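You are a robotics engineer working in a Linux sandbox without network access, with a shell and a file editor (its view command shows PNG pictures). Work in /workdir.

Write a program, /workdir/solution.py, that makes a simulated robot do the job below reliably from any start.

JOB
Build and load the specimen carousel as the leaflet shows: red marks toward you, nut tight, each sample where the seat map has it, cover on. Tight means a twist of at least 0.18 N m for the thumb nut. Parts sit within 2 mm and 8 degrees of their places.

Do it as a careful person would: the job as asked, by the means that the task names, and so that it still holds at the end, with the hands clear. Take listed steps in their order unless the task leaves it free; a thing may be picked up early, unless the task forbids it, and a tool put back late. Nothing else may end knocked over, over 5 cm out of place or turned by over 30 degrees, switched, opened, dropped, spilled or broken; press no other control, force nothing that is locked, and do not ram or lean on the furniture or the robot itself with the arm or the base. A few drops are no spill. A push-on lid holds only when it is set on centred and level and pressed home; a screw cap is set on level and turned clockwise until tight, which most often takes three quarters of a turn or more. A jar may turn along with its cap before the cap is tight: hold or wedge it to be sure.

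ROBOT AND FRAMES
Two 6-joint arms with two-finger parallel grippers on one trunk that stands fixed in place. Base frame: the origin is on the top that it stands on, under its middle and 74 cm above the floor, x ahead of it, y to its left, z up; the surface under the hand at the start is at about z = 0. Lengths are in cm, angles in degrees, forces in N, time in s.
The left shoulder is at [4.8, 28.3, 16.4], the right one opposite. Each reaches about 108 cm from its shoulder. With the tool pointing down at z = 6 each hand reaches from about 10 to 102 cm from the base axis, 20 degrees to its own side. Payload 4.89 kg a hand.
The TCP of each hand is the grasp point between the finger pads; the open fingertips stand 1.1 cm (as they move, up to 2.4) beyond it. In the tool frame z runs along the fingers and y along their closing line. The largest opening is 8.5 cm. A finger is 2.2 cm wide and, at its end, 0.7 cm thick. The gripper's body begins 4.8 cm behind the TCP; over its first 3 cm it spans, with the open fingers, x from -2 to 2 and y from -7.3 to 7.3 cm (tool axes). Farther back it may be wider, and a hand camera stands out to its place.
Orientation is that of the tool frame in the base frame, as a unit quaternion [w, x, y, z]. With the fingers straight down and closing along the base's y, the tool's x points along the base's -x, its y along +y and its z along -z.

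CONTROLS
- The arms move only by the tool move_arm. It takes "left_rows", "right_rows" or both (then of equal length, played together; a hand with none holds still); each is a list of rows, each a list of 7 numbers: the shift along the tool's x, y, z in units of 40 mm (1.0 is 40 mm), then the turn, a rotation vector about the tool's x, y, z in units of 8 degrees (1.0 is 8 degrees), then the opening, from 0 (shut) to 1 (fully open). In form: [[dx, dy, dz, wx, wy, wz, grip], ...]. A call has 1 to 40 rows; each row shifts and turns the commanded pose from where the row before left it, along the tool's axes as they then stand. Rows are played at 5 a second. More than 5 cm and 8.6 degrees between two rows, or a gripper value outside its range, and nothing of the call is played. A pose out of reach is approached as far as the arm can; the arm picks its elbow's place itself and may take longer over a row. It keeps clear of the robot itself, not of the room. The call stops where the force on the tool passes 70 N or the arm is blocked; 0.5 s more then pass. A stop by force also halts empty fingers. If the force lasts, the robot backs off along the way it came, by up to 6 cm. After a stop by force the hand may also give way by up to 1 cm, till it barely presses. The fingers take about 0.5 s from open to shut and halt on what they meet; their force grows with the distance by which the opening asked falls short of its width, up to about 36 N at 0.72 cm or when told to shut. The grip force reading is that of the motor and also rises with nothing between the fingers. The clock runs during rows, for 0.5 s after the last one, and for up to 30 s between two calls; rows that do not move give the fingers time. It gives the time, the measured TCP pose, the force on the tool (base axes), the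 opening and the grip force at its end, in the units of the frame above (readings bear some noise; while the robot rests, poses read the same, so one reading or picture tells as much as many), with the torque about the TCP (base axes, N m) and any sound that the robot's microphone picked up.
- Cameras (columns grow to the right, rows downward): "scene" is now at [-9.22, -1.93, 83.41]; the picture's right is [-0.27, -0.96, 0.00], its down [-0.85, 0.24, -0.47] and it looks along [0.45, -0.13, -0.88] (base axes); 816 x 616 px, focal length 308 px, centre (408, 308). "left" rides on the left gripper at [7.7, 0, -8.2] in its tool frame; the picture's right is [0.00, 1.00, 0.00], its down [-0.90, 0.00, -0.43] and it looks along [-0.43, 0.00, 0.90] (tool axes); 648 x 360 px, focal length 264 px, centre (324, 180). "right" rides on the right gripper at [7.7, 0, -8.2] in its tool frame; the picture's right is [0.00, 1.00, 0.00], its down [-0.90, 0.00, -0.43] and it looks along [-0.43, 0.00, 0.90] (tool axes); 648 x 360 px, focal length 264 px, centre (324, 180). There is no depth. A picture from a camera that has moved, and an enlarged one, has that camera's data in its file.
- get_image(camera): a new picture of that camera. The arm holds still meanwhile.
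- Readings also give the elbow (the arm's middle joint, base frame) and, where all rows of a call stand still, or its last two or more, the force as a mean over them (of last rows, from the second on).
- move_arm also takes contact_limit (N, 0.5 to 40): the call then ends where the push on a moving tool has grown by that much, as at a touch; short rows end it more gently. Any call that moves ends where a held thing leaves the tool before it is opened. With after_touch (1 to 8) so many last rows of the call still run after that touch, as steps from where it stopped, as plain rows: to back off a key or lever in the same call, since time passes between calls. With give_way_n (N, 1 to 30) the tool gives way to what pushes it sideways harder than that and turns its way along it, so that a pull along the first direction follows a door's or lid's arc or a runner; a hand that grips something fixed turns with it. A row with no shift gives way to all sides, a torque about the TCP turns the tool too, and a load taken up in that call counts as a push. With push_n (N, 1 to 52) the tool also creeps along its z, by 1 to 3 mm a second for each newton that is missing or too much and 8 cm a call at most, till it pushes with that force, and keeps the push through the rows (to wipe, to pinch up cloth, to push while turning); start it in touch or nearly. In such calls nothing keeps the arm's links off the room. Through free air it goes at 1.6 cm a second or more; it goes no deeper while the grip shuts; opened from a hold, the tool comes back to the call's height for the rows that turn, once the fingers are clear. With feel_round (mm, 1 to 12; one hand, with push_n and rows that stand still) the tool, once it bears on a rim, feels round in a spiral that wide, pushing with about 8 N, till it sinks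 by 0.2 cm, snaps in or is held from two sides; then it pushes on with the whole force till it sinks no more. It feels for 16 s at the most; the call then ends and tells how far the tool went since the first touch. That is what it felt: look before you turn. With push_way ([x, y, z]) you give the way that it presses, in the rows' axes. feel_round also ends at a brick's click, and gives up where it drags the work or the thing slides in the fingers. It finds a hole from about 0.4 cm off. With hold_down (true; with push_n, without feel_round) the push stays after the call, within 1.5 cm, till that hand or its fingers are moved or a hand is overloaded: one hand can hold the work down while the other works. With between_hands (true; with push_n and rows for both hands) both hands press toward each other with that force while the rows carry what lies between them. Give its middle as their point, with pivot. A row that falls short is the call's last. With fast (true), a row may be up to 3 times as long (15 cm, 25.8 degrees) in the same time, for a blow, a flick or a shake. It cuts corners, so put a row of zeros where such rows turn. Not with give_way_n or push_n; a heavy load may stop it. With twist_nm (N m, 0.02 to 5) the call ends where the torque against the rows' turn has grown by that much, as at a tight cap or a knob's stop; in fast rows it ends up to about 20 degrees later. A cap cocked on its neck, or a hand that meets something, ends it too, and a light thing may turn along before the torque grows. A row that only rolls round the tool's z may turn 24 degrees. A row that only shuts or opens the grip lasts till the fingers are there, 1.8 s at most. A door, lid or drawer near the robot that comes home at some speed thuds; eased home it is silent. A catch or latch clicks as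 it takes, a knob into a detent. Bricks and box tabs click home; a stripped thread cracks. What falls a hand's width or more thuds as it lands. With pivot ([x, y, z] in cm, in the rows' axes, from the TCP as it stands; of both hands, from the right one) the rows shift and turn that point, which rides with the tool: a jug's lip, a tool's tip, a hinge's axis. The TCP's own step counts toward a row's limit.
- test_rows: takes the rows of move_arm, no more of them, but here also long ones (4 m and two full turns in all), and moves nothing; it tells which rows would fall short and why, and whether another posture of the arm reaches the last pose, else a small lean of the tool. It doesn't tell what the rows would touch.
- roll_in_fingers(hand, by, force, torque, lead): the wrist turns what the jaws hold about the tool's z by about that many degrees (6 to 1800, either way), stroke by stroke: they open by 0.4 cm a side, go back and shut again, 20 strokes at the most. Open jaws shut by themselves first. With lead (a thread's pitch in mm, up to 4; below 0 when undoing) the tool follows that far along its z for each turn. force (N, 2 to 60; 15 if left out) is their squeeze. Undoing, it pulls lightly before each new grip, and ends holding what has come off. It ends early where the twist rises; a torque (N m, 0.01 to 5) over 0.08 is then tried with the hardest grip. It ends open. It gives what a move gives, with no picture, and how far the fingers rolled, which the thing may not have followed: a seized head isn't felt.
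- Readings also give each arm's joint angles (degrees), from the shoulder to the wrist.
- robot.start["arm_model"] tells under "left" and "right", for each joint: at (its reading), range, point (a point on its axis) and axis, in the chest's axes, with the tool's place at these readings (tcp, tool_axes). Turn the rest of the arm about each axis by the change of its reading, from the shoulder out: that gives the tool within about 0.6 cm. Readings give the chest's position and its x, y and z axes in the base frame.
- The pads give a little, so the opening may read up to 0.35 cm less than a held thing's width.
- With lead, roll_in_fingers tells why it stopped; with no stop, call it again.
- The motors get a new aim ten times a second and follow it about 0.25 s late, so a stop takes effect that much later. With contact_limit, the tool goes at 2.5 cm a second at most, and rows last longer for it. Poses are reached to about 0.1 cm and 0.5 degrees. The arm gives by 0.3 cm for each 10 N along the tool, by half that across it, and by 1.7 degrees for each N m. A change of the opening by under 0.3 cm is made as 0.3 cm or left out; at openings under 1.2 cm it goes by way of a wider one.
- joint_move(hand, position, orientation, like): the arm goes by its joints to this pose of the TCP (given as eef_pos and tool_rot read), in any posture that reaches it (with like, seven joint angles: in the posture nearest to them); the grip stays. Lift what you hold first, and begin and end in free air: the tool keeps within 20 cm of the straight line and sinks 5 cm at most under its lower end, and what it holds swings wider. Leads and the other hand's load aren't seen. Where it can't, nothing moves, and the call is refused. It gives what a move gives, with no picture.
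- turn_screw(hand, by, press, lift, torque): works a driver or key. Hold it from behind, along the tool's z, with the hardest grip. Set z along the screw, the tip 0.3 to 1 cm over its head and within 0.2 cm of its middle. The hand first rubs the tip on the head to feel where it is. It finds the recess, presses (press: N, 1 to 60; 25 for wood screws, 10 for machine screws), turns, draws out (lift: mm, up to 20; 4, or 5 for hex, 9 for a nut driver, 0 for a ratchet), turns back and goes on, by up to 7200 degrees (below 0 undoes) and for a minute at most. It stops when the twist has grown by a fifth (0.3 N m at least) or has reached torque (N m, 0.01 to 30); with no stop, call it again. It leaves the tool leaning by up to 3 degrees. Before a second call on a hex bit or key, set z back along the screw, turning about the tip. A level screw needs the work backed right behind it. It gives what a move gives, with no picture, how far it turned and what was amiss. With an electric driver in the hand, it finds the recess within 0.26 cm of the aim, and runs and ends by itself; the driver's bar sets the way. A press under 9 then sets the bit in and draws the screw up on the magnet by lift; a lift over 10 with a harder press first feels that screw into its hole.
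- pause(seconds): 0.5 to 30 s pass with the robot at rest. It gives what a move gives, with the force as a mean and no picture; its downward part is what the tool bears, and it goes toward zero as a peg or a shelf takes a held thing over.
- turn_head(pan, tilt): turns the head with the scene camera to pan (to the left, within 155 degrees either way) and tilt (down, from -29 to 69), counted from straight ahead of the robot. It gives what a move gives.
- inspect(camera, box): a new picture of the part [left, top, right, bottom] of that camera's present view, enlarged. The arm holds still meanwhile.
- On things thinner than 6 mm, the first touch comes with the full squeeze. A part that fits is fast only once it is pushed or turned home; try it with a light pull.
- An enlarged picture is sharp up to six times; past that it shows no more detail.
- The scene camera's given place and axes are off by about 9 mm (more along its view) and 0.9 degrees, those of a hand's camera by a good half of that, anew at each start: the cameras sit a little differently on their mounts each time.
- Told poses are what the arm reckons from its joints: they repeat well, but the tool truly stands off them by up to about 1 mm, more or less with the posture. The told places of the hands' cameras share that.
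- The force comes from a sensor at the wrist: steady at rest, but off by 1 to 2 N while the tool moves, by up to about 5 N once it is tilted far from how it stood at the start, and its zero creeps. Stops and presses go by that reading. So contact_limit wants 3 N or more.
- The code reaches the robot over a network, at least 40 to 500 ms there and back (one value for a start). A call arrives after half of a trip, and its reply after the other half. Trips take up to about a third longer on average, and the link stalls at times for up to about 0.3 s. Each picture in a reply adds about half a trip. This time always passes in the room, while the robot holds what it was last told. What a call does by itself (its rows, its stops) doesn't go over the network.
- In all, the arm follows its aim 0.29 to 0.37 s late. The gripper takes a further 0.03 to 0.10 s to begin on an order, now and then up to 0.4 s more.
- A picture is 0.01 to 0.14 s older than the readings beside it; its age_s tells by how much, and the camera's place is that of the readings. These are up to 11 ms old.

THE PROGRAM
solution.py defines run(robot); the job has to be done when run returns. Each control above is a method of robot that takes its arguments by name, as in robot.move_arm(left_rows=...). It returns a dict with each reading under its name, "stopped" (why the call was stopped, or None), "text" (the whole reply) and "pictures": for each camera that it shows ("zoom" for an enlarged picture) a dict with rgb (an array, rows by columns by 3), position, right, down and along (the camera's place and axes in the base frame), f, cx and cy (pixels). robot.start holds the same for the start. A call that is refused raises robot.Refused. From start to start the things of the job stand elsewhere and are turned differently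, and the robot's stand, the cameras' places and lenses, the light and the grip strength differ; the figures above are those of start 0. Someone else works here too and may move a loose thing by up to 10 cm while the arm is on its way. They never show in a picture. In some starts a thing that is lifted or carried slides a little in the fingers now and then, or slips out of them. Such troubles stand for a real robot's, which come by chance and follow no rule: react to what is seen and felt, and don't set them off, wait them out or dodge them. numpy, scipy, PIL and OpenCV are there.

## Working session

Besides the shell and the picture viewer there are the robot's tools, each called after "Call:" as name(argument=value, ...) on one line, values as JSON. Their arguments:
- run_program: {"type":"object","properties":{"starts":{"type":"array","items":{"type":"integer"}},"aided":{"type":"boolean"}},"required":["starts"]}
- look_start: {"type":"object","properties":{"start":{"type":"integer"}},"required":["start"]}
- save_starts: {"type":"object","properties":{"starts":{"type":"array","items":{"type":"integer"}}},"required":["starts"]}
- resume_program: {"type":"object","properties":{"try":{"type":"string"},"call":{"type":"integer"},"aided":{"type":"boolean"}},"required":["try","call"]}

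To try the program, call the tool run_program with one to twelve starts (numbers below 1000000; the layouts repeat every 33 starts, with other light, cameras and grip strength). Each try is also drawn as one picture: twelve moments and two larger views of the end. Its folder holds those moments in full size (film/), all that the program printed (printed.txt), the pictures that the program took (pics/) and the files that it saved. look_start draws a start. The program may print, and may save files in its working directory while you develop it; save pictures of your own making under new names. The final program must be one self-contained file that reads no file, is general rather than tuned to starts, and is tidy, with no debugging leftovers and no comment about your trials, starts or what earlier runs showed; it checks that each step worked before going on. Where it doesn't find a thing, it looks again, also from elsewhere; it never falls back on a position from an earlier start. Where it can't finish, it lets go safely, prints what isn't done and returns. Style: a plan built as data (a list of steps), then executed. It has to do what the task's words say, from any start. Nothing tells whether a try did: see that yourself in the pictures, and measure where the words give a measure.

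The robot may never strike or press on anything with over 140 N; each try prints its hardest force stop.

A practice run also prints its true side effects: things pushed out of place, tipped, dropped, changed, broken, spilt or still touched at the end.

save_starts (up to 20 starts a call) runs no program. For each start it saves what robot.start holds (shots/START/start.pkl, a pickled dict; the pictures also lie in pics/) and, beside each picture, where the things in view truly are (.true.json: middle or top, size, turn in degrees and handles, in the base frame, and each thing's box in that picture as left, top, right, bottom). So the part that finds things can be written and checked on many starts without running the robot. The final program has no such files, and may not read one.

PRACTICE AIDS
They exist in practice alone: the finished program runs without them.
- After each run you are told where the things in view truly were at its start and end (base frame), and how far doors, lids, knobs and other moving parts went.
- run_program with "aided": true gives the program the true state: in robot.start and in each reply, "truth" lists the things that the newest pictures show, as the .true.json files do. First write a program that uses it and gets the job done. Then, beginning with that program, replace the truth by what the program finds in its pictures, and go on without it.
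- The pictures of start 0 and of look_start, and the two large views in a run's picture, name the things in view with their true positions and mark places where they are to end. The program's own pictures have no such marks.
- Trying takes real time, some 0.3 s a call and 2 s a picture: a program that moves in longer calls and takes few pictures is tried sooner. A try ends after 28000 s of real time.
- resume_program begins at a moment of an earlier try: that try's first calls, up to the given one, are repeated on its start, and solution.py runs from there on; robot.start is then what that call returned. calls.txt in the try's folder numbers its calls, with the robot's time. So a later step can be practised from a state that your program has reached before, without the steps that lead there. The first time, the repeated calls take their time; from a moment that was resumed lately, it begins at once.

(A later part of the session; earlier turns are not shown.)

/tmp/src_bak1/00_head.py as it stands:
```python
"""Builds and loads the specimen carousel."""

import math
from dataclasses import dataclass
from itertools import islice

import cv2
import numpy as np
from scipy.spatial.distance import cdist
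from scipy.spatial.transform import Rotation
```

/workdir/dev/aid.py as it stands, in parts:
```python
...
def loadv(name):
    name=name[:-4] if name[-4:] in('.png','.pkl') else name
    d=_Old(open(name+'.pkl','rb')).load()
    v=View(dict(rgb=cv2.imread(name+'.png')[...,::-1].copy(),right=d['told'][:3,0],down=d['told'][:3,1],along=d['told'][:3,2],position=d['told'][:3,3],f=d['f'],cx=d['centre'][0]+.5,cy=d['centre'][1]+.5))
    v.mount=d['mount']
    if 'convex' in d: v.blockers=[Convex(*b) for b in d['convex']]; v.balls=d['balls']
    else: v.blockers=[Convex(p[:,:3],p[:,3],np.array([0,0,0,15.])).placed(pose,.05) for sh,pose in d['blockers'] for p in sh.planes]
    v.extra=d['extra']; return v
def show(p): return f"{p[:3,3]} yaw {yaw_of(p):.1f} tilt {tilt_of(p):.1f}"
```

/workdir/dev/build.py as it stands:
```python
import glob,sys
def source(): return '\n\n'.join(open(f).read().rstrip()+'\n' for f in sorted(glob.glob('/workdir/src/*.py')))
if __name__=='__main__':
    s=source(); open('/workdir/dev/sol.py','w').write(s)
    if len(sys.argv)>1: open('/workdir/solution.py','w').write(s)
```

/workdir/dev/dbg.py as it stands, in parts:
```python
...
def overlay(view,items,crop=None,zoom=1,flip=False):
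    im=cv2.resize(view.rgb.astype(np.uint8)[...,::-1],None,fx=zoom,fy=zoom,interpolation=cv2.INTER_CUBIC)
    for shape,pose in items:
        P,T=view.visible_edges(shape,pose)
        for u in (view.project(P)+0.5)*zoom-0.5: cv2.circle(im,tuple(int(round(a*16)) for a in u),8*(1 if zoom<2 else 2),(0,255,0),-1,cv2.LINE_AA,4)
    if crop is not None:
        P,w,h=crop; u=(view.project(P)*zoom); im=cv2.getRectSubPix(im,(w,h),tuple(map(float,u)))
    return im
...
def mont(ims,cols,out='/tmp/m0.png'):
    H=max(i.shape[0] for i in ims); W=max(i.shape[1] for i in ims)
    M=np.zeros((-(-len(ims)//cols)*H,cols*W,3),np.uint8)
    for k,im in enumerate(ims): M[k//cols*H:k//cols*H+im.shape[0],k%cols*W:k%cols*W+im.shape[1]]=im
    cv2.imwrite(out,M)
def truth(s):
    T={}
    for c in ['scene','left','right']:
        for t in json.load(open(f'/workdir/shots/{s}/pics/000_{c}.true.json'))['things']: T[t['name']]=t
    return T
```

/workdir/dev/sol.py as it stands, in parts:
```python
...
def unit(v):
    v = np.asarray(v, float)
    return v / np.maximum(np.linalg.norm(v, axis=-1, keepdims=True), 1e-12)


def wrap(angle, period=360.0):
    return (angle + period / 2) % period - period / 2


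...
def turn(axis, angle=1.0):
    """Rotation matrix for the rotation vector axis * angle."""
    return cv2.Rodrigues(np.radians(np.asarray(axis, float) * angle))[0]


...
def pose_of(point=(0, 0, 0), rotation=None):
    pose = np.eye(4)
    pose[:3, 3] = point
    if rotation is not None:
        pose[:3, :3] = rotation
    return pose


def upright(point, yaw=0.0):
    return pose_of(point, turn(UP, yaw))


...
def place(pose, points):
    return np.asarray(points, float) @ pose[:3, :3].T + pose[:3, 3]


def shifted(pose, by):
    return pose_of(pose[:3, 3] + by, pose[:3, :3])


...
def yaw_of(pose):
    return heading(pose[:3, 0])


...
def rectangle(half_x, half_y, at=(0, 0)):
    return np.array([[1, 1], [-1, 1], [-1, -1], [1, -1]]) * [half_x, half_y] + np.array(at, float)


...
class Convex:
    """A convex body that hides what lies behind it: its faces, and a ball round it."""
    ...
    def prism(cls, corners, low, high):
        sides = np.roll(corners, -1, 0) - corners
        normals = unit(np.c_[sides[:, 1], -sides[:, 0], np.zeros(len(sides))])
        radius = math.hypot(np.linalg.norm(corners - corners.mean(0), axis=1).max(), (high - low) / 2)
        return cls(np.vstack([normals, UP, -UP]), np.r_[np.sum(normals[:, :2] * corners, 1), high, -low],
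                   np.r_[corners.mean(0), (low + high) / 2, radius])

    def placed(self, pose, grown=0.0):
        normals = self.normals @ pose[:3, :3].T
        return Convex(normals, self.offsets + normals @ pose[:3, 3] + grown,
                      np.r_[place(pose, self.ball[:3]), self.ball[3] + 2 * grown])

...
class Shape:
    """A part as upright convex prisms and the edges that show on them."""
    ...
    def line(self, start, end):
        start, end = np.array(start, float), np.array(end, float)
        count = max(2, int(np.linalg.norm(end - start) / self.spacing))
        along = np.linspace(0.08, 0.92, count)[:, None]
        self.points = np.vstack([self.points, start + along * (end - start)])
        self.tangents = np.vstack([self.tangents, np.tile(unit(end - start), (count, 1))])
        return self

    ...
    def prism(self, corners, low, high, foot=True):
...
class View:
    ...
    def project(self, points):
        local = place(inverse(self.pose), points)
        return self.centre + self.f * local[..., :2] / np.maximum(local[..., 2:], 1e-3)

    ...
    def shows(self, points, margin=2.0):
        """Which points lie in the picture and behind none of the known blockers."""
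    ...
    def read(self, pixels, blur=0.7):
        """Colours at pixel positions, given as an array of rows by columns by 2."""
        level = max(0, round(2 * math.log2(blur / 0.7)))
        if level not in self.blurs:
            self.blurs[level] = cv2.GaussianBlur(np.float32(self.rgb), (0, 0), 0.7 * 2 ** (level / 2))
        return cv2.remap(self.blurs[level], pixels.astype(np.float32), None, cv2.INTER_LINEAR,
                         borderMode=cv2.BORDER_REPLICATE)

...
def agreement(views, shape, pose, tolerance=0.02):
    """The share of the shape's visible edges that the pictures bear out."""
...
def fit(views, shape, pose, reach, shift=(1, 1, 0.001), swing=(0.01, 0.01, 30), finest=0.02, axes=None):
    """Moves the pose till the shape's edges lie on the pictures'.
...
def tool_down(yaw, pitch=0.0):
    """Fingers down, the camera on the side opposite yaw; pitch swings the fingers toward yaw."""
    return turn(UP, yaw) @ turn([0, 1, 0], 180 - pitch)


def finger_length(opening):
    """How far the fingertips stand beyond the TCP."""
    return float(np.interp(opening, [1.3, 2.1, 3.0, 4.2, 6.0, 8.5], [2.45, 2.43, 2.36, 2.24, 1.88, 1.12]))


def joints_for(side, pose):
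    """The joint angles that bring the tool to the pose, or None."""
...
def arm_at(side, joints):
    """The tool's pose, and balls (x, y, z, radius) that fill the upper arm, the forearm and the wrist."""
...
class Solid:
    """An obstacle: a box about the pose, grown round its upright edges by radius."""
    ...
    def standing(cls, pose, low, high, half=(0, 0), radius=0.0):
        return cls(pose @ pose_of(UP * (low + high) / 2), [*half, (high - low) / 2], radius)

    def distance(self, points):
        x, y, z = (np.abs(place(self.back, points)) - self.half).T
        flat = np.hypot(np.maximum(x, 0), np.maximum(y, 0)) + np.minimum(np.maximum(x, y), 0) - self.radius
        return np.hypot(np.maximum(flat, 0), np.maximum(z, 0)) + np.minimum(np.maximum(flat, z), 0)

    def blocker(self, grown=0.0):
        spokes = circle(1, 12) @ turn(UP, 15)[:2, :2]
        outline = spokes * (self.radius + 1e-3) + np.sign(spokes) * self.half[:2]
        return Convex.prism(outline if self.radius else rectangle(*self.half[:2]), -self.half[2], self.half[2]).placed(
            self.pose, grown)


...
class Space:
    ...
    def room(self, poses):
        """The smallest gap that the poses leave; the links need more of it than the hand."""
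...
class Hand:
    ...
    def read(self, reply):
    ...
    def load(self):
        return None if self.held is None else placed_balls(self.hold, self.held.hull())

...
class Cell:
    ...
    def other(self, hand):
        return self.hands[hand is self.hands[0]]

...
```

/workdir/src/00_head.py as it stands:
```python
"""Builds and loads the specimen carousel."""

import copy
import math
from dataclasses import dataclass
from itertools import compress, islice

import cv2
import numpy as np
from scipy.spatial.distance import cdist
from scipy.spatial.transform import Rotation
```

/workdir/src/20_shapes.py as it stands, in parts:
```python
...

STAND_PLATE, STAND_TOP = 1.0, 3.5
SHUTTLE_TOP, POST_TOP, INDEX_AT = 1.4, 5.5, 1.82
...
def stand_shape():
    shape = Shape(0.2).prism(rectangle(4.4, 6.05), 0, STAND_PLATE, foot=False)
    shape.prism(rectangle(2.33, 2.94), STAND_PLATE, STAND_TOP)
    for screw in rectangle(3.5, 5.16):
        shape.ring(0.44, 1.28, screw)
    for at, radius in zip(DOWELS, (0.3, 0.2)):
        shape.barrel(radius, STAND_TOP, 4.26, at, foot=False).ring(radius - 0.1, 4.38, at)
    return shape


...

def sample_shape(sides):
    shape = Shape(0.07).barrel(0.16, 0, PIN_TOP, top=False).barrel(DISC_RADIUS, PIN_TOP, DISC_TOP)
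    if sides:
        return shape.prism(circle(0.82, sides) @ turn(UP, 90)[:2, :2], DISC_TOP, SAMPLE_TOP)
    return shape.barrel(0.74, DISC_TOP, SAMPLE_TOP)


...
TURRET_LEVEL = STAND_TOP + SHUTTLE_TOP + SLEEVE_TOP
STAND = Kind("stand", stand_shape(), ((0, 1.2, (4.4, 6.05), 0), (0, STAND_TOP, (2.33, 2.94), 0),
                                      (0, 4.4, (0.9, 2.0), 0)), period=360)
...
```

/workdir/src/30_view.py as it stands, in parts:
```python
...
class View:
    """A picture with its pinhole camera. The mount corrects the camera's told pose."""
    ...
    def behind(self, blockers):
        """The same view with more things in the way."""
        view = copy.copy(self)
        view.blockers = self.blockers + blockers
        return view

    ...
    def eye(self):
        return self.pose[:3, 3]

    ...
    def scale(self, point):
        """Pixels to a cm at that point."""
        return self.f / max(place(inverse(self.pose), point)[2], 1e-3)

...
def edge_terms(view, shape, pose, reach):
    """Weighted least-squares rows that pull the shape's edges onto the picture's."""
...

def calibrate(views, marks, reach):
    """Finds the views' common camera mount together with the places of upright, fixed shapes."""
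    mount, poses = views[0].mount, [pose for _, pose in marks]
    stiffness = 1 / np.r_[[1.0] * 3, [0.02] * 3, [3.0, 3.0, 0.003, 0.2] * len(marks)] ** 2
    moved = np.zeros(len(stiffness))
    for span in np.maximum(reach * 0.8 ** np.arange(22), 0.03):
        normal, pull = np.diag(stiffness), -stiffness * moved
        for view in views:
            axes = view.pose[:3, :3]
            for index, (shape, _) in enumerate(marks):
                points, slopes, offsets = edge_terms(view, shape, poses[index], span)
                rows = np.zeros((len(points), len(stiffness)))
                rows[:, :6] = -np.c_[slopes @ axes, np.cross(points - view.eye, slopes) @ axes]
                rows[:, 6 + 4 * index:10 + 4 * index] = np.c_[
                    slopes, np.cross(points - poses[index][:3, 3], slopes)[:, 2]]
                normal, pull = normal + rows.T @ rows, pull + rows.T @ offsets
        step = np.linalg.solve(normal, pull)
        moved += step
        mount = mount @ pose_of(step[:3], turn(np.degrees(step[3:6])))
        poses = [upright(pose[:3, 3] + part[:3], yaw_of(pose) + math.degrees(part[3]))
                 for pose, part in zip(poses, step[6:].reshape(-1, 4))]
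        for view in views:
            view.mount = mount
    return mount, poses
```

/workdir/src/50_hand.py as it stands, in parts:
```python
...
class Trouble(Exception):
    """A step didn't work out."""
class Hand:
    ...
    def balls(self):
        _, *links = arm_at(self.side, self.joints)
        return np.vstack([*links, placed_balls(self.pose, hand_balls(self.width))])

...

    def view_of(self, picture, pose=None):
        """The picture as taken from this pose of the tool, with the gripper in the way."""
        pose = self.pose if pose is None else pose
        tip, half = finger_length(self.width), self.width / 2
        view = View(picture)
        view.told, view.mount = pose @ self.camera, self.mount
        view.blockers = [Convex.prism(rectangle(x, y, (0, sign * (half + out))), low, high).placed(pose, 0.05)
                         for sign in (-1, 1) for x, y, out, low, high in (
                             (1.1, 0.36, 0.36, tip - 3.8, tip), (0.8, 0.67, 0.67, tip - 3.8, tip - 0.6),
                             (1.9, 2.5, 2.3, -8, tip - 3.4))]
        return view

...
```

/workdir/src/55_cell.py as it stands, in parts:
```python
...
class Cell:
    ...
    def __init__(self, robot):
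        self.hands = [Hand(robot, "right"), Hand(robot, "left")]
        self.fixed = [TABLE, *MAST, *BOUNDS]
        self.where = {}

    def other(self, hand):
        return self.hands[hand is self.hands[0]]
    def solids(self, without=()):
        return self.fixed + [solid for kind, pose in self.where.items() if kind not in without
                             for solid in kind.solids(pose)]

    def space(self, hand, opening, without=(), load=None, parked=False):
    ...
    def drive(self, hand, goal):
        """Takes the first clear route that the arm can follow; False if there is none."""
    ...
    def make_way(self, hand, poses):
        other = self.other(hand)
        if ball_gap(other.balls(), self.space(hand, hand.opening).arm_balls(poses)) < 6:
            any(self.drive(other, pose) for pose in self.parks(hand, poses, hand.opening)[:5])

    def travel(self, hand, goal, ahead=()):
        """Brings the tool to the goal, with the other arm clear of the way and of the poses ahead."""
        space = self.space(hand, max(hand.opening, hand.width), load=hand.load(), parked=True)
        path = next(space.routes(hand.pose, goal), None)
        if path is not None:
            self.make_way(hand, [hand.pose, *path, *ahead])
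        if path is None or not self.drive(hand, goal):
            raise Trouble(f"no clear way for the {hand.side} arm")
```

View /tmp/m0.png

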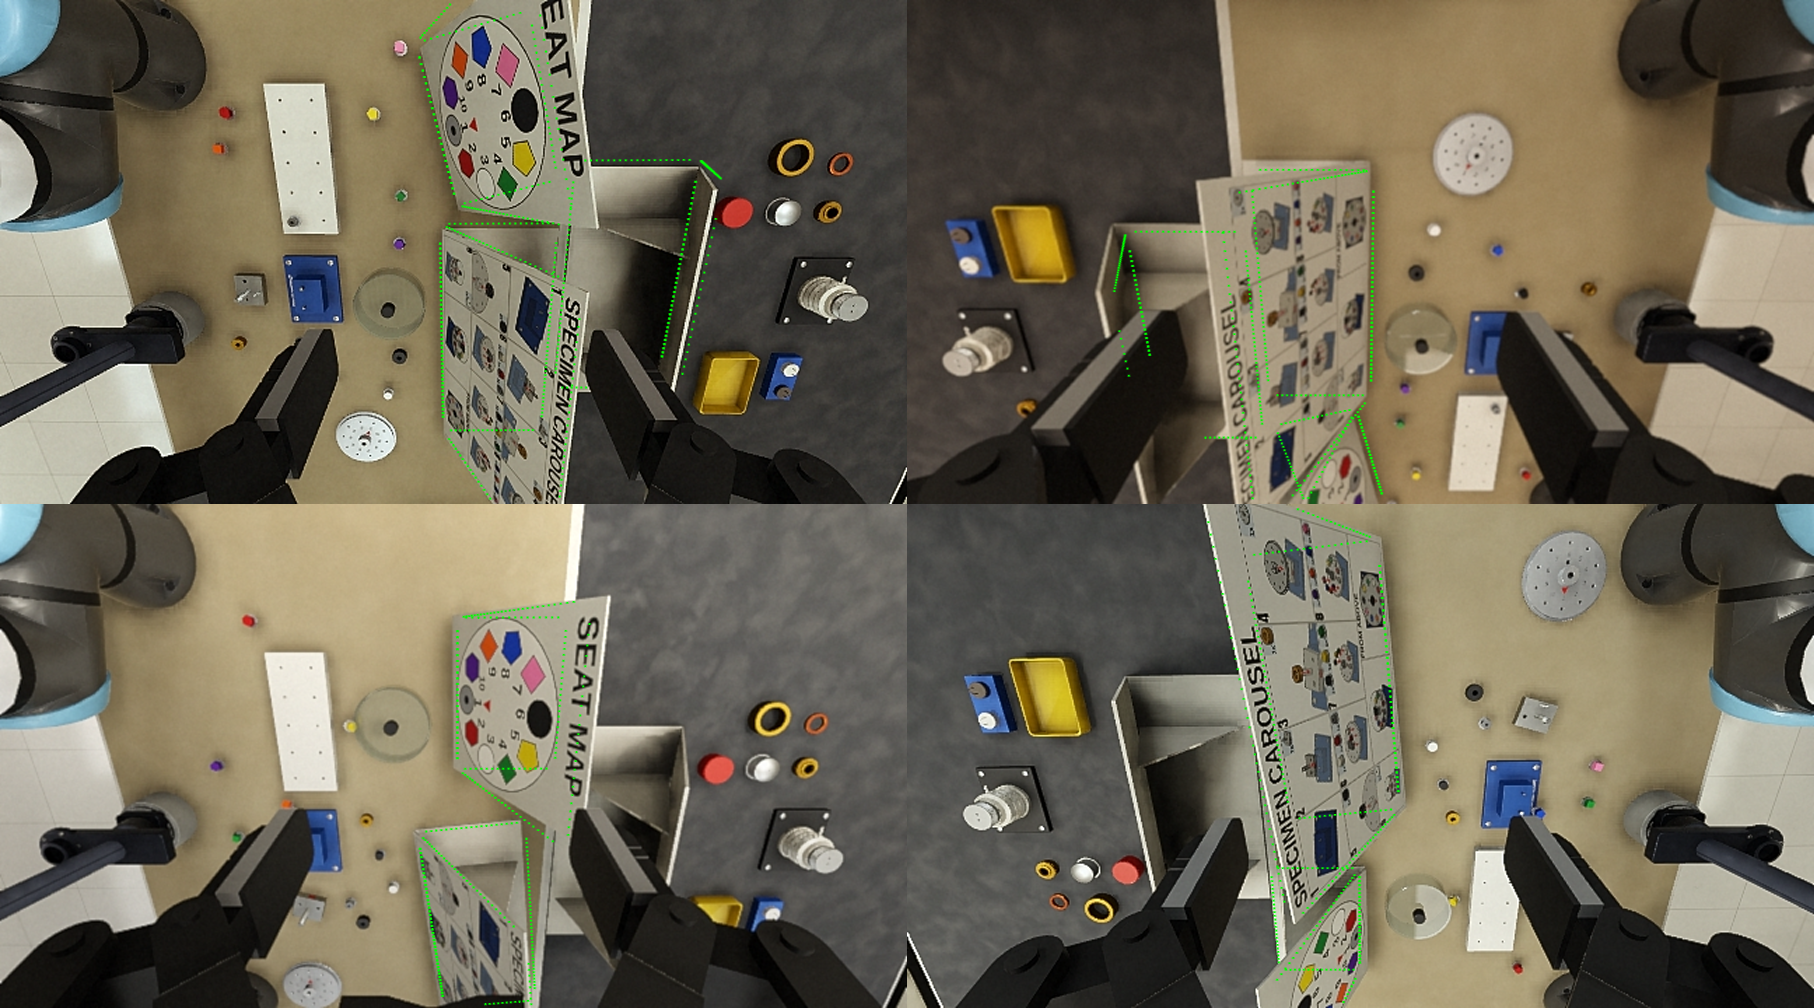

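```bash
cd /workdir; cat > src/65_plan_view.py <<'E'
# ---------------------------------------------------------------- the table from above
# A sighting is a list of views taken from one place.

def grid(middle, half, step, z=0.0):
    """Level cells round the middle, as an array of rows by columns by 3."""
    x, y = (at + step * np.arange(-int(far / step), int(far / step) + 1) for at, far in zip(middle, half))
    return np.dstack([*np.meshgrid(x, y, indexing="ij"), np.full((len(x), len(y)), z)])


def plan_view(sighting, cells):
    """The colours of the cells, and which cells are seen."""
    colours, seen = np.zeros(cells.shape, np.float32), np.zeros(cells.shape[:2], bool)
    for view in sighting:
        shown = view.shows(cells.reshape(-1, 3), -0.5).reshape(seen.shape)
        colours[shown] = view.read(view.project(cells))[shown]
        seen |= shown
    return colours, seen


def unlike(colours, ground):
    """How far colours stand out from the ground, above 1 where they clearly do; shade counts little."""
    ratio = np.log((colours + 8.0) / (ground + 8.0))
    shade = ratio.mean(-1)
    return np.hypot(np.linalg.norm(ratio - shade[..., None], axis=-1) / 0.15, shade / np.where(shade < 0, 0.8, 0.5))


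def consensus(sightings, cells, measure):
    """The least measure(colours, seen) that a sighting gives each cell, or NaN where none sees it."""
    least = np.full(cells.shape[:2], np.nan, np.float32)
    for sighting in sightings:
        colours, seen = plan_view(sighting, cells)
        if seen.sum() > 50:
            least[seen] = np.fmin(least, measure(colours, seen))[seen]
    return least


def table_colour(colours, seen):
    """The commonest of the warm colours."""
    warm = seen & (colours[..., 0] > 1.25 * colours[..., 2]) & (colours[..., 1] > 50)
    return np.median(colours[warm if warm.sum() > 20 else seen], axis=0)


def not_table(colours, seen):
    return unlike(colours, table_colour(colours, seen))


def blueness(colours, seen):
    balanced = colours / table_colour(colours, seen) * [1.0, 0.85, 0.6]
    return (balanced[..., 2] - balanced[..., 0]) / (balanced[..., 2] + balanced[..., 0] + 0.3) / 0.2


def outline_scores(field, cells, half, radius, yaws, rim):
    """For each yaw and cell: how well the field, 1 at its threshold, fills that outline and ends with it."""
    signs = np.nan_to_num(np.clip(2 * (field - 1), -1, 1))
    far = math.hypot(*half) + radius + rim
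    spots = grid((0, 0), (far, far), cells[1, 0, 0] - cells[0, 0, 0])
    scores = []
    for yaw in yaws:
        out = Solid(upright((0, 0, 0), yaw), (*half, 99), radius).distance(spots.reshape(-1, 3)).reshape(spots.shape[:2])
        within, beyond = (out < 0) & (out > -rim), (out > 0) & (out < rim)
        scores.append(cv2.filter2D(signs, -1, within / within.sum() - beyond / beyond.sum(),
                                   borderType=cv2.BORDER_CONSTANT) / 2)
    return np.array(scores)


def outline_poses(field, cells, half, radius, yaws, rim=1.0):
    """Poses on the table for that outline, with their scores, the best first and apart from each other."""
    scores = outline_scores(field, cells, half, radius, yaws, rim)
    for _ in range(4):
        index, row, column = np.unravel_index(scores.argmax(), scores.shape)
        spot = cells[row, column] * [1, 1, 0]
        yield upright(spot, yaws[index]), float(scores[index, row, column])
        scores[:, np.linalg.norm(cells[..., :2] - spot[:2], axis=2) < max(half) + radius] = -1


def find_boards(sightings, stand):
    """The leaflet and the seat map, which stand behind the stand and face it."""
    cells = grid(place(stand, [34, 0, 0]), (30, 70), 0.5)
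    field = consensus(sightings, cells, not_table)
    found = {}
    for board in (LEAFLET, SEAT_MAP):
        yaws = yaw_of(stand) + np.arange(-24, 25, 2)
        found[board], _ = next(outline_poses(field, cells, board.half, 0, yaws, 1.5))
        field[board.solids(found[board])[0].distance(cells.reshape(-1, 3)).reshape(field.shape) < 0.5] = 0.7
    return found
E
cat >> src/20_shapes.py <<'E'


@dataclass(eq=False)
class Board:
    """A card that leans back over its foot plate."""
    half: tuple
    lean: float
    length: float

    def solids(self, pose):
        card = pose @ pose_of([-self.half[0], 0, 0], turn([0, 1, 0], self.lean))
        return [Solid.standing(pose, 0, 0.4, self.half),
                Solid(card @ pose_of([0.3, 0, self.length / 2]), (0.3, self.half[1], self.length / 2)),
                Solid.standing(pose @ pose_of([self.half[0] - 3.5, 0, 0]), 0, 18, (3.5, self.half[1]))]


LEAFLET, SEAT_MAP = Board((9.65, 21.0), 29.0, 30.3), Board((8.2, 12.0), 25.0, 28.3)
E
cat > dev/t7.py <<'E'
from dbg import *
ims=[]
for s in (3,4,13,23):
    T=pickle.load(open(f'/workdir/runs/019_start{s}/truth.pkl','rb'))
    S=[[loadv(f'/workdir/runs/019_start{s}/out_{side}')] for side in ('left','right')]
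    t=time.time()
    cells=grid((50,0),(50,45),.5,1.0); B=consensus(S,cells,blueness)
    c=list(outline_poses(B,cells,(4.4,6.05),0,np.arange(0,180,6))); print(s,[(show(p),round(x,2)) for p,x in c[:2]])
    st=c[0][0]; st=upright(st[:3,3],wrap(yaw_of(st),180)+(180 if st[0,3]>50 else 0))
    for b,p in find_boards(S,st).items(): print('  ',show(p))
    print(time.time()-t)
    cells=grid((50,0),(50,60),.25,0); F=consensus(S,cells,not_table)
    ims+=[cv2.applyColorMap(np.uint8(np.nan_to_num(np.clip(F,0,2))*127),cv2.COLORMAP_TURBO)[::-1,::-1]]
mont(ims,2)
E
cd dev; python3 t7.py
```

```text
3 [('[74.  5.  0.] yaw 0.0 tilt 0.0', 0.44), ('[  6.5 -39.5   0. ] yaw 90.0 tilt 0.0', 0.16)]
   [ 17.  -27.5   0. ] yaw 174.0 tilt 0.0
   [23.5 36.5  0. ] yaw 180.0 tilt 0.0
0.45329785346984863
4 [('[26.  5.  0.] yaw 0.0 tilt 0.0', 0.55), ('[26.  -1.5  0. ] yaw 0.0 tilt 0.0', 0.19)]
   [58.5 -6.   0. ] yaw 0.0 tilt 0.0
   [ 82.  -36.5   0. ] yaw 0.0 tilt 0.0
0.3513672351837158
13 [('[74.   4.5  0. ] yaw 0.0 tilt 0.0', 0.46), ('[80.   6.5  0. ] yaw 102.0 tilt 0.0', 0.23)]
   [43. 15.  0.] yaw 178.0 tilt 0.0
   [ 18. -28.   0.] yaw 180.0 tilt 0.0
0.36047935485839844
23 [('[25. -5.  0.] yaw 0.0 tilt 0.0', 0.47), ('[  6.5 -39.5   0. ] yaw 90.0 tilt 0.0', 0.16)]
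   [ 54.5 -22.    0. ] yaw 6.0 tilt 0.0
   [ 81. -37.   0.] yaw 0.0 tilt 0.0
0.35822129249572754
```

View /tmp/m0.png

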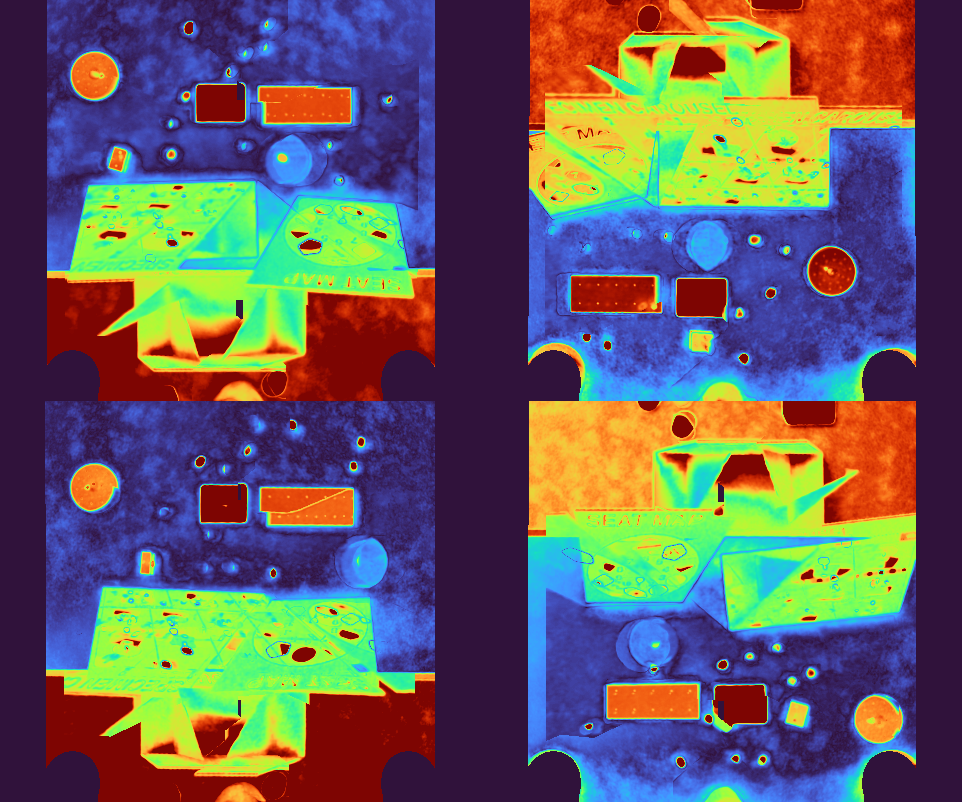

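```bash
cd /workdir; python3 - <<'E'
s=open('src/65_plan_view.py').read()
s=s.replace('''how well the field, 1 at its threshold, fills that outline and ends with it."""
    signs = np.nan_to_num(np.clip(2 * (field - 1), -1, 1))''','''how well the field fills that outline and ends with it, 1 at best."""
    signs = np.nan_to_num(2 * np.clip(field, 0, 1) - 1)''')
s=s.replace('''    cells = grid(place(stand, [34, 0, 0]), (30, 70), 0.5)
    field = consensus(sightings, cells, not_table)
''','''    cells = grid(place(stand, [28, 0, 0]), (25, 70), 0.5)
    field = consensus(sightings, cells, not_table)
''').replace("< 0.5] = 0.7","< 0.5] = 0.3")
s=s.replace('''def find_boards(''','''def find_stand(sightings):
    """Where the blue stand is, for all that it may be turned end for end; None if it isn't seen."""
    cells = grid((50, 0), (50, 45), 0.5, STAND_PLATE)
    field = consensus(sightings, cells, blueness)
    pose, score = next(outline_poses(field, cells, STAND_HALF, 0, np.arange(0, 180, 6), 1.5))
    return pose if score > 0.4 else None


def find_boards(''')
open('src/65_plan_view.py','w').write(s)

s=open('src/20_shapes.py').read()
s=s.replace("STAND_PLATE, STAND_TOP = 1.0, 3.5","STAND_HALF, STAND_PLATE, STAND_TOP = (4.4, 6.05), 1.0, 3.5").replace("rectangle(4.4, 6.05)","rectangle(*STAND_HALF)").replace("(0, 1.2, (4.4, 6.05), 0)","(0, 1.2, STAND_HALF, 0)")
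s=s.replace('''def sample_shape(''','''def finger_shape(opening):
    """The edges of the pads that face the camera, in the tool's frame."""
    shape, tip = Shape(0.1), finger_length(opening)
    for sign in (-1, 1):
        pad, seam, back = sign * (opening / 2 + np.array([0.02, 0.155, 0.675]))
        for x, y in ((-1.1, pad), (1.1, seam), (1.1, back)):
            shape.line([x, y, tip - 3.5], [x, y, tip - 0.8])
        shape.line([0.85, pad, tip + 0.04], [0.85, back, tip + 0.04]).line([1.1, seam, tip - 3.75], [1.1, back, tip - 3.75])
    return shape


def sample_shape(''')
open('src/20_shapes.py','w').write(s)

s=open('src/30_view.py').read()
a=s.index('def calibrate(')
s=s[:a]+'''def calibrate(views, stand, finger_view, fingers, tool):
    """The camera mount and the stand's pose that fit the views of the stand, and the fingers at the tool."""
    mount = np.eye(4)
    stiffness = 1 / np.array([0.6] * 3 + [0.012] * 3 + [2.0, 2.0, 0.1]) ** 2
    moved = np.zeros(len(stiffness))
    for span in np.maximum(0.8 ** np.arange(22), 0.03):
        normal, pull = np.diag(stiffness), -stiffness * moved
        marks = [(view, STAND.shape, stand, 1.0) for view in views] + [(finger_view, fingers, tool, 0.0)] * int(span < 0.25)
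        for view, shape, pose, loose in marks:
            view.mount = mount
            points, slopes, offsets = edge_terms(view, shape, pose, span)
            axes = view.pose[:3, :3]
            rows = np.c_[-slopes @ axes, -np.cross(points - view.eye, slopes) @ axes,
                         loose * slopes[:, :2], loose * np.cross(points - pose[:3, 3], slopes)[:, 2]]
            normal, pull = normal + rows.T @ rows, pull + rows.T @ offsets
        step = np.linalg.solve(normal, pull)
        moved += step
        mount = mount @ pose_of(step[:3], turn(np.degrees(step[3:6])))
        stand = upright(stand[:3, 3] + [*step[6:8], 0], yaw_of(stand) + math.degrees(step[8]))
    return mount, stand
'''
open('src/30_view.py','w').write(s)

s=open('src/50_hand.py').read()
a=s.index('    def view_of(self')
s=s[:a]+'''    def view_from(self, pose, picture=None):
        """The picture as taken from this pose of the tool, with the gripper and the arm in the way."""
        tip, half = finger_length(self.width), self.width / 2
        view = View(self.lens if picture is None else picture)
        view.told, view.mount = pose @ self.camera, self.mount
        view.blockers = [Convex.prism(rectangle(x, y, (0, sign * (half + out))), low, high).placed(pose, 0.05)
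                         for sign in (-1, 1) for x, y, out, low, high in (
                             (1.1, 0.36, 0.36, tip - 3.8, tip), (0.8, 0.67, 0.67, tip - 3.8, tip - 0.6),
                             (1.9, 2.5, 2.3, -8, tip - 3.4))]
        joints = self.joints if pose is self.pose else joints_for(self.side, pose)
        view.balls = np.vstack(arm_at(self.side, joints)[1:3])
        return view

    def enlarge(self, box):
        reply = self.robot.inspect(camera=self.side, box=[int(edge) for edge in box])
        return self.view_from(self.pose, reply["pictures"]["zoom"])

    def box_round(self, points, border):
        """The smallest box of the picture's own proportions that takes in the points."""
        whole = self.view_from(self.pose)
        pixels = whole.project(points)
        spare = border * whole.scale(points.mean(0))
        low, high = np.maximum(pixels.min(0) - spare, 0), np.minimum(pixels.max(0) + spare, whole.size)
        steps = np.gcd(*whole.size)
        size = whole.size // steps * np.clip(math.ceil(np.max((high - low) / whole.size) * steps), steps // 6, steps)
        corner = np.clip(np.round((low + high - size) / 2), 0, whole.size - size)
        return [*corner, *(corner + size)]
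'''
open('src/50_hand.py','w').write(s)

s=open('src/55_cell.py').read()
s=s.replace('''        self.fixed = [TABLE, *MAST, *BOUNDS]
        self.where = {}
''','''        self.where = {}
        self.unknown = [Solid.standing(pose_of([70, 0, 0]), 0, 27, (48, 50))]
''').replace('''        return self.fixed + [solid for kind, pose in self.where.items() if kind not in without
                             for solid in kind.solids(pose)]
''','''        known = [solid for kind, pose in self.where.items() if kind not in without for solid in kind.solids(pose)]
        return [TABLE, *MAST, *BOUNDS, *self.unknown, *known]
''')
s+='''
    def furnished(self, hand, view):
        """The view with the other arm, the mast and the boards in the way."""
        tall = MAST + [solid for board in BOARDS if board in self.where for solid in board.solids(self.where[board])]
        view = view.behind([solid.blocker(0.3) for solid in tall])
        view.balls = np.vstack([view.balls, self.other(hand).balls()])
        return view

    def look_at(self, hand, points, border=0.5):
        return self.furnished(hand, hand.enlarge(hand.box_round(np.atleast_2d(points), border)))

    def scan(self, hand, points, zoom):
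        """Enlarged pictures of those tiles of the camera's view that show some of the points."""
        whole = self.furnished(hand, hand.view_from(hand.pose))
        tile = whole.size // zoom
        cells = np.unique((whole.project(points[whole.shows(points)]) + 0.5) // tile, axis=0)
        return [self.furnished(hand, hand.enlarge([*(cell * tile), *((cell + 1) * tile)])) for cell in cells]

    def viewpoints(self, points, distance, hands, taken):
        """Hands and poses from which the points show, the best first; eyes taken before are avoided."""
        middle, found = points.mean(0), []
        for hand in hands:
            space = self.space(hand, hand.opening, parked=True)
            for yaw, pitch in product(range(0, 360, 30), (0, 18, -18)):
                turned = pose_of(rotation=tool_down(yaw, pitch))
                pose = shifted(turned, middle - place(turned @ hand.camera, distance * unit([0, -0.12, 1])))
                if space.room([pose]) < 1.5:
                    continue
                view = self.furnished(hand, hand.view_from(pose))
                view.balls = np.vstack([view.balls[:-len(hand.balls())], space.other])
                alike = max((unit(eye - middle) @ unit(view.eye - middle) for eye in taken), default=0.0)
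                effort = np.abs(joints_for(hand.side, pose) - hand.joints) @ [1, 1, 1, 0, 0, 0.5]
                merit = view.shows(points).mean() - 3 * max(0.0, alike - 0.82) - effort / 1500 - abs(pitch) / 500
                found.append((merit, hand, pose))
        return [(hand, pose) for _, hand, pose in sorted(found, key=lambda entry: -entry[0])]

    def face(self, points, distance, hands=None, taken=()):
        """Brings a camera to where it sees the points, and tells whose it is."""
        for hand, pose in self.viewpoints(np.atleast_2d(points), distance, hands or self.hands, taken)[:6]:
            if self.reach(hand, pose):
                return hand
        raise Trouble("no camera can be brought to look there")
'''
s=s.replace('''    def travel(self, hand, goal, ahead=()):
        """Brings the tool to the goal, with the other arm clear of the way and of the poses ahead."""
''','''    def reach(self, hand, goal, ahead=()):
        """Brings the tool to the goal, with the other arm clear of the way and of the poses ahead; False if it can't."""
''').replace('''        if path is not None:
            self.make_way(hand, [hand.pose, *path, *ahead])
        if path is None or not self.drive(hand, goal):
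            raise''','''        if path is not None:
            self.make_way(hand, [hand.pose, *path, *ahead])
        return path is not None and self.drive(hand, goal)

    def travel(self, hand, goal, ahead=()):
        if not self.reach(hand, goal, ahead):
            raise''')
open('src/55_cell.py','w').write(s)
s=open('src/20_shapes.py').read()
s=s.replace("LEAFLET, SEAT_MAP = Board(","BOARDS = LEAFLET, SEAT_MAP = Board(")
open('src/20_shapes.py','w').write(s)
h=open('src/00_head.py').read()
h=h.replace("import compress, islice","import compress, islice, product")
open('src/00_head.py','w').write(h)
E
cd dev; python3 t7.py
```

```text
3 [('[74.  5.  0.] yaw 0.0 tilt 0.0', 0.68), ('[74.  11.5  0. ] yaw 0.0 tilt 0.0', 0.21)]
   [44.5 18.   0. ] yaw -178.0 tilt 0.0
   [ 29. -37.   0.] yaw 180.0 tilt 0.0
0.488400936126709
4 [('[26.  5.  0.] yaw 0.0 tilt 0.0', 0.69), ('[26.  -1.5  0. ] yaw 0.0 tilt 0.0', 0.2)]
   [58.5 -6.   0. ] yaw 0.0 tilt 0.0
   [ 76.5 -36.5   0. ] yaw 0.0 tilt 0.0
0.41451072692871094
13 [('[74.   4.5  0. ] yaw 0.0 tilt 0.0', 0.67), ('[80.   6.5  0. ] yaw 102.0 tilt 0.0', 0.25)]
   [43.5 15.   0. ] yaw 178.0 tilt 0.0
   [ 42.5 -18.5   0. ] yaw 180.0 tilt 0.0
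0.41039204597473145
23 [('[25.  -5.5  0. ] yaw 0.0 tilt 0.0', 0.55), ('[25.  1.  0.] yaw 0.0 tilt 0.0', 0.2)]
   [ 54.5 -22.    0. ] yaw 6.0 tilt 0.0
   [ 70. -37.   0.] yaw 0.0 tilt 0.0
0.4338984489440918
```

```bash
cd /workdir; python3 - <<'E'
s=open('src/20_shapes.py').read()
a=s.index('@dataclass(eq=False)\nclass Board')
s=s[:a]+'''class Board:
    """A card that leans back over its foot plate."""

    def __init__(self, half, lean, length):
        self.half, self.length = half, length
        self.card = pose_of([-half[0], 0, 0], turn([0, 1, 0], lean))
        corners = place(self.card, [[0, -half[1], 0.2], [0, half[1], 0.2], [0, half[1], length], [0, -half[1], length]])
        self.shape = Shape(0.6)
        for start, end in zip(corners, np.roll(corners, -1, 0)):
            self.shape.line(start, end)

    def solids(self, pose):
        return [Solid.standing(pose, 0, 0.4, self.half),
                Solid.standing(pose @ self.card @ pose_of([0.3, 0, 0]), 0, self.length, (0.3, self.half[1])),
                Solid.standing(pose @ pose_of([self.half[0] - 3.5, 0, 0]), 0, 18, (3.5, self.half[1]))]


BOARDS = LEAFLET, SEAT_MAP = Board((9.65, 21.0), 29.0, 30.3), Board((8.2, 12.0), 25.0, 28.3)
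'''
open('src/20_shapes.py','w').write(s)
s=open('src/65_plan_view.py').read()
a=s.index('def find_boards')
s=s[:a]+'''def find_boards(sightings, stand):
    """The leaflet and the seat map, which stand behind the stand and face it."""
    cells = grid(place(stand, [24, 0, 0]), (15, 70), 0.5)
    field = consensus(sightings, cells, not_table)
    views, found = sum(sightings, []), {}
    for board in BOARDS:
        guesses = outline_poses(field, cells, board.half, 0, yaw_of(stand) + np.arange(-24, 25, 2), 1.5)
        fits = [(fit(views, board.shape, pose, 2.0, finest=0.2), score) for pose, score in guesses]
        found[board], _ = max(fits, key=lambda entry: entry[1] + agreement(views, board.shape, entry[0], 0.4))
        field[board.solids(found[board])[0].distance(cells.reshape(-1, 3)).reshape(field.shape) < 0.5] = 0.3
    return found
'''
open('src/65_plan_view.py','w').write(s)
E
cat > dev/t7.py <<'E'
from dbg import *
ims=[]
for s in (3,4,13,23):
    S=[[loadv(f'/workdir/runs/019_start{s}/out_{side}')] for side in ('left','right')]
    t=time.time()
    st=find_stand(S); st=upright(st[:3,3],wrap(yaw_of(st),180)+(180 if st[0,3]>50 else 0))
    B=find_boards(S,st)
    for b,p in B.items(): print(s,'  ',show(p),agreement(sum(S,[]),b.shape,p,.4))
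    print(time.time()-t)
    ims+=[overlay(v[0],[(b.shape,p) for b,p in B.items()]) for v in S]
mont(ims,2)
E
cd dev; python3 t7.py
```

```text
3    [44.369 17.292  0.   ] yaw -179.0 tilt 0.0 0.6283760661132446
3    [ 42.684 -26.274  -0.   ] yaw -180.0 tilt 0.0 0.568996526621604
0.6741647720336914
4    [55.65  27.251 -0.   ] yaw 0.6 tilt 0.0 0.5380257159159343
4    [ 56.738 -15.046  -0.   ] yaw -1.2 tilt 0.0 0.6112548391411354
0.5744063854217529
13    [43.368 14.61   0.   ] yaw 178.1 tilt 0.0 0.7821742357823286
13    [ 42.764 -18.805  -0.   ] yaw 179.5 tilt 0.0 0.6052883327623461
0.5381557941436768
23    [ 54.813 -22.361   0.   ] yaw 6.4 tilt 0.0 0.7004406455972686
23    [56.564 21.674  0.   ] yaw -2.1 tilt 0.0 0.5027604410517361
0.5222597122192383
```

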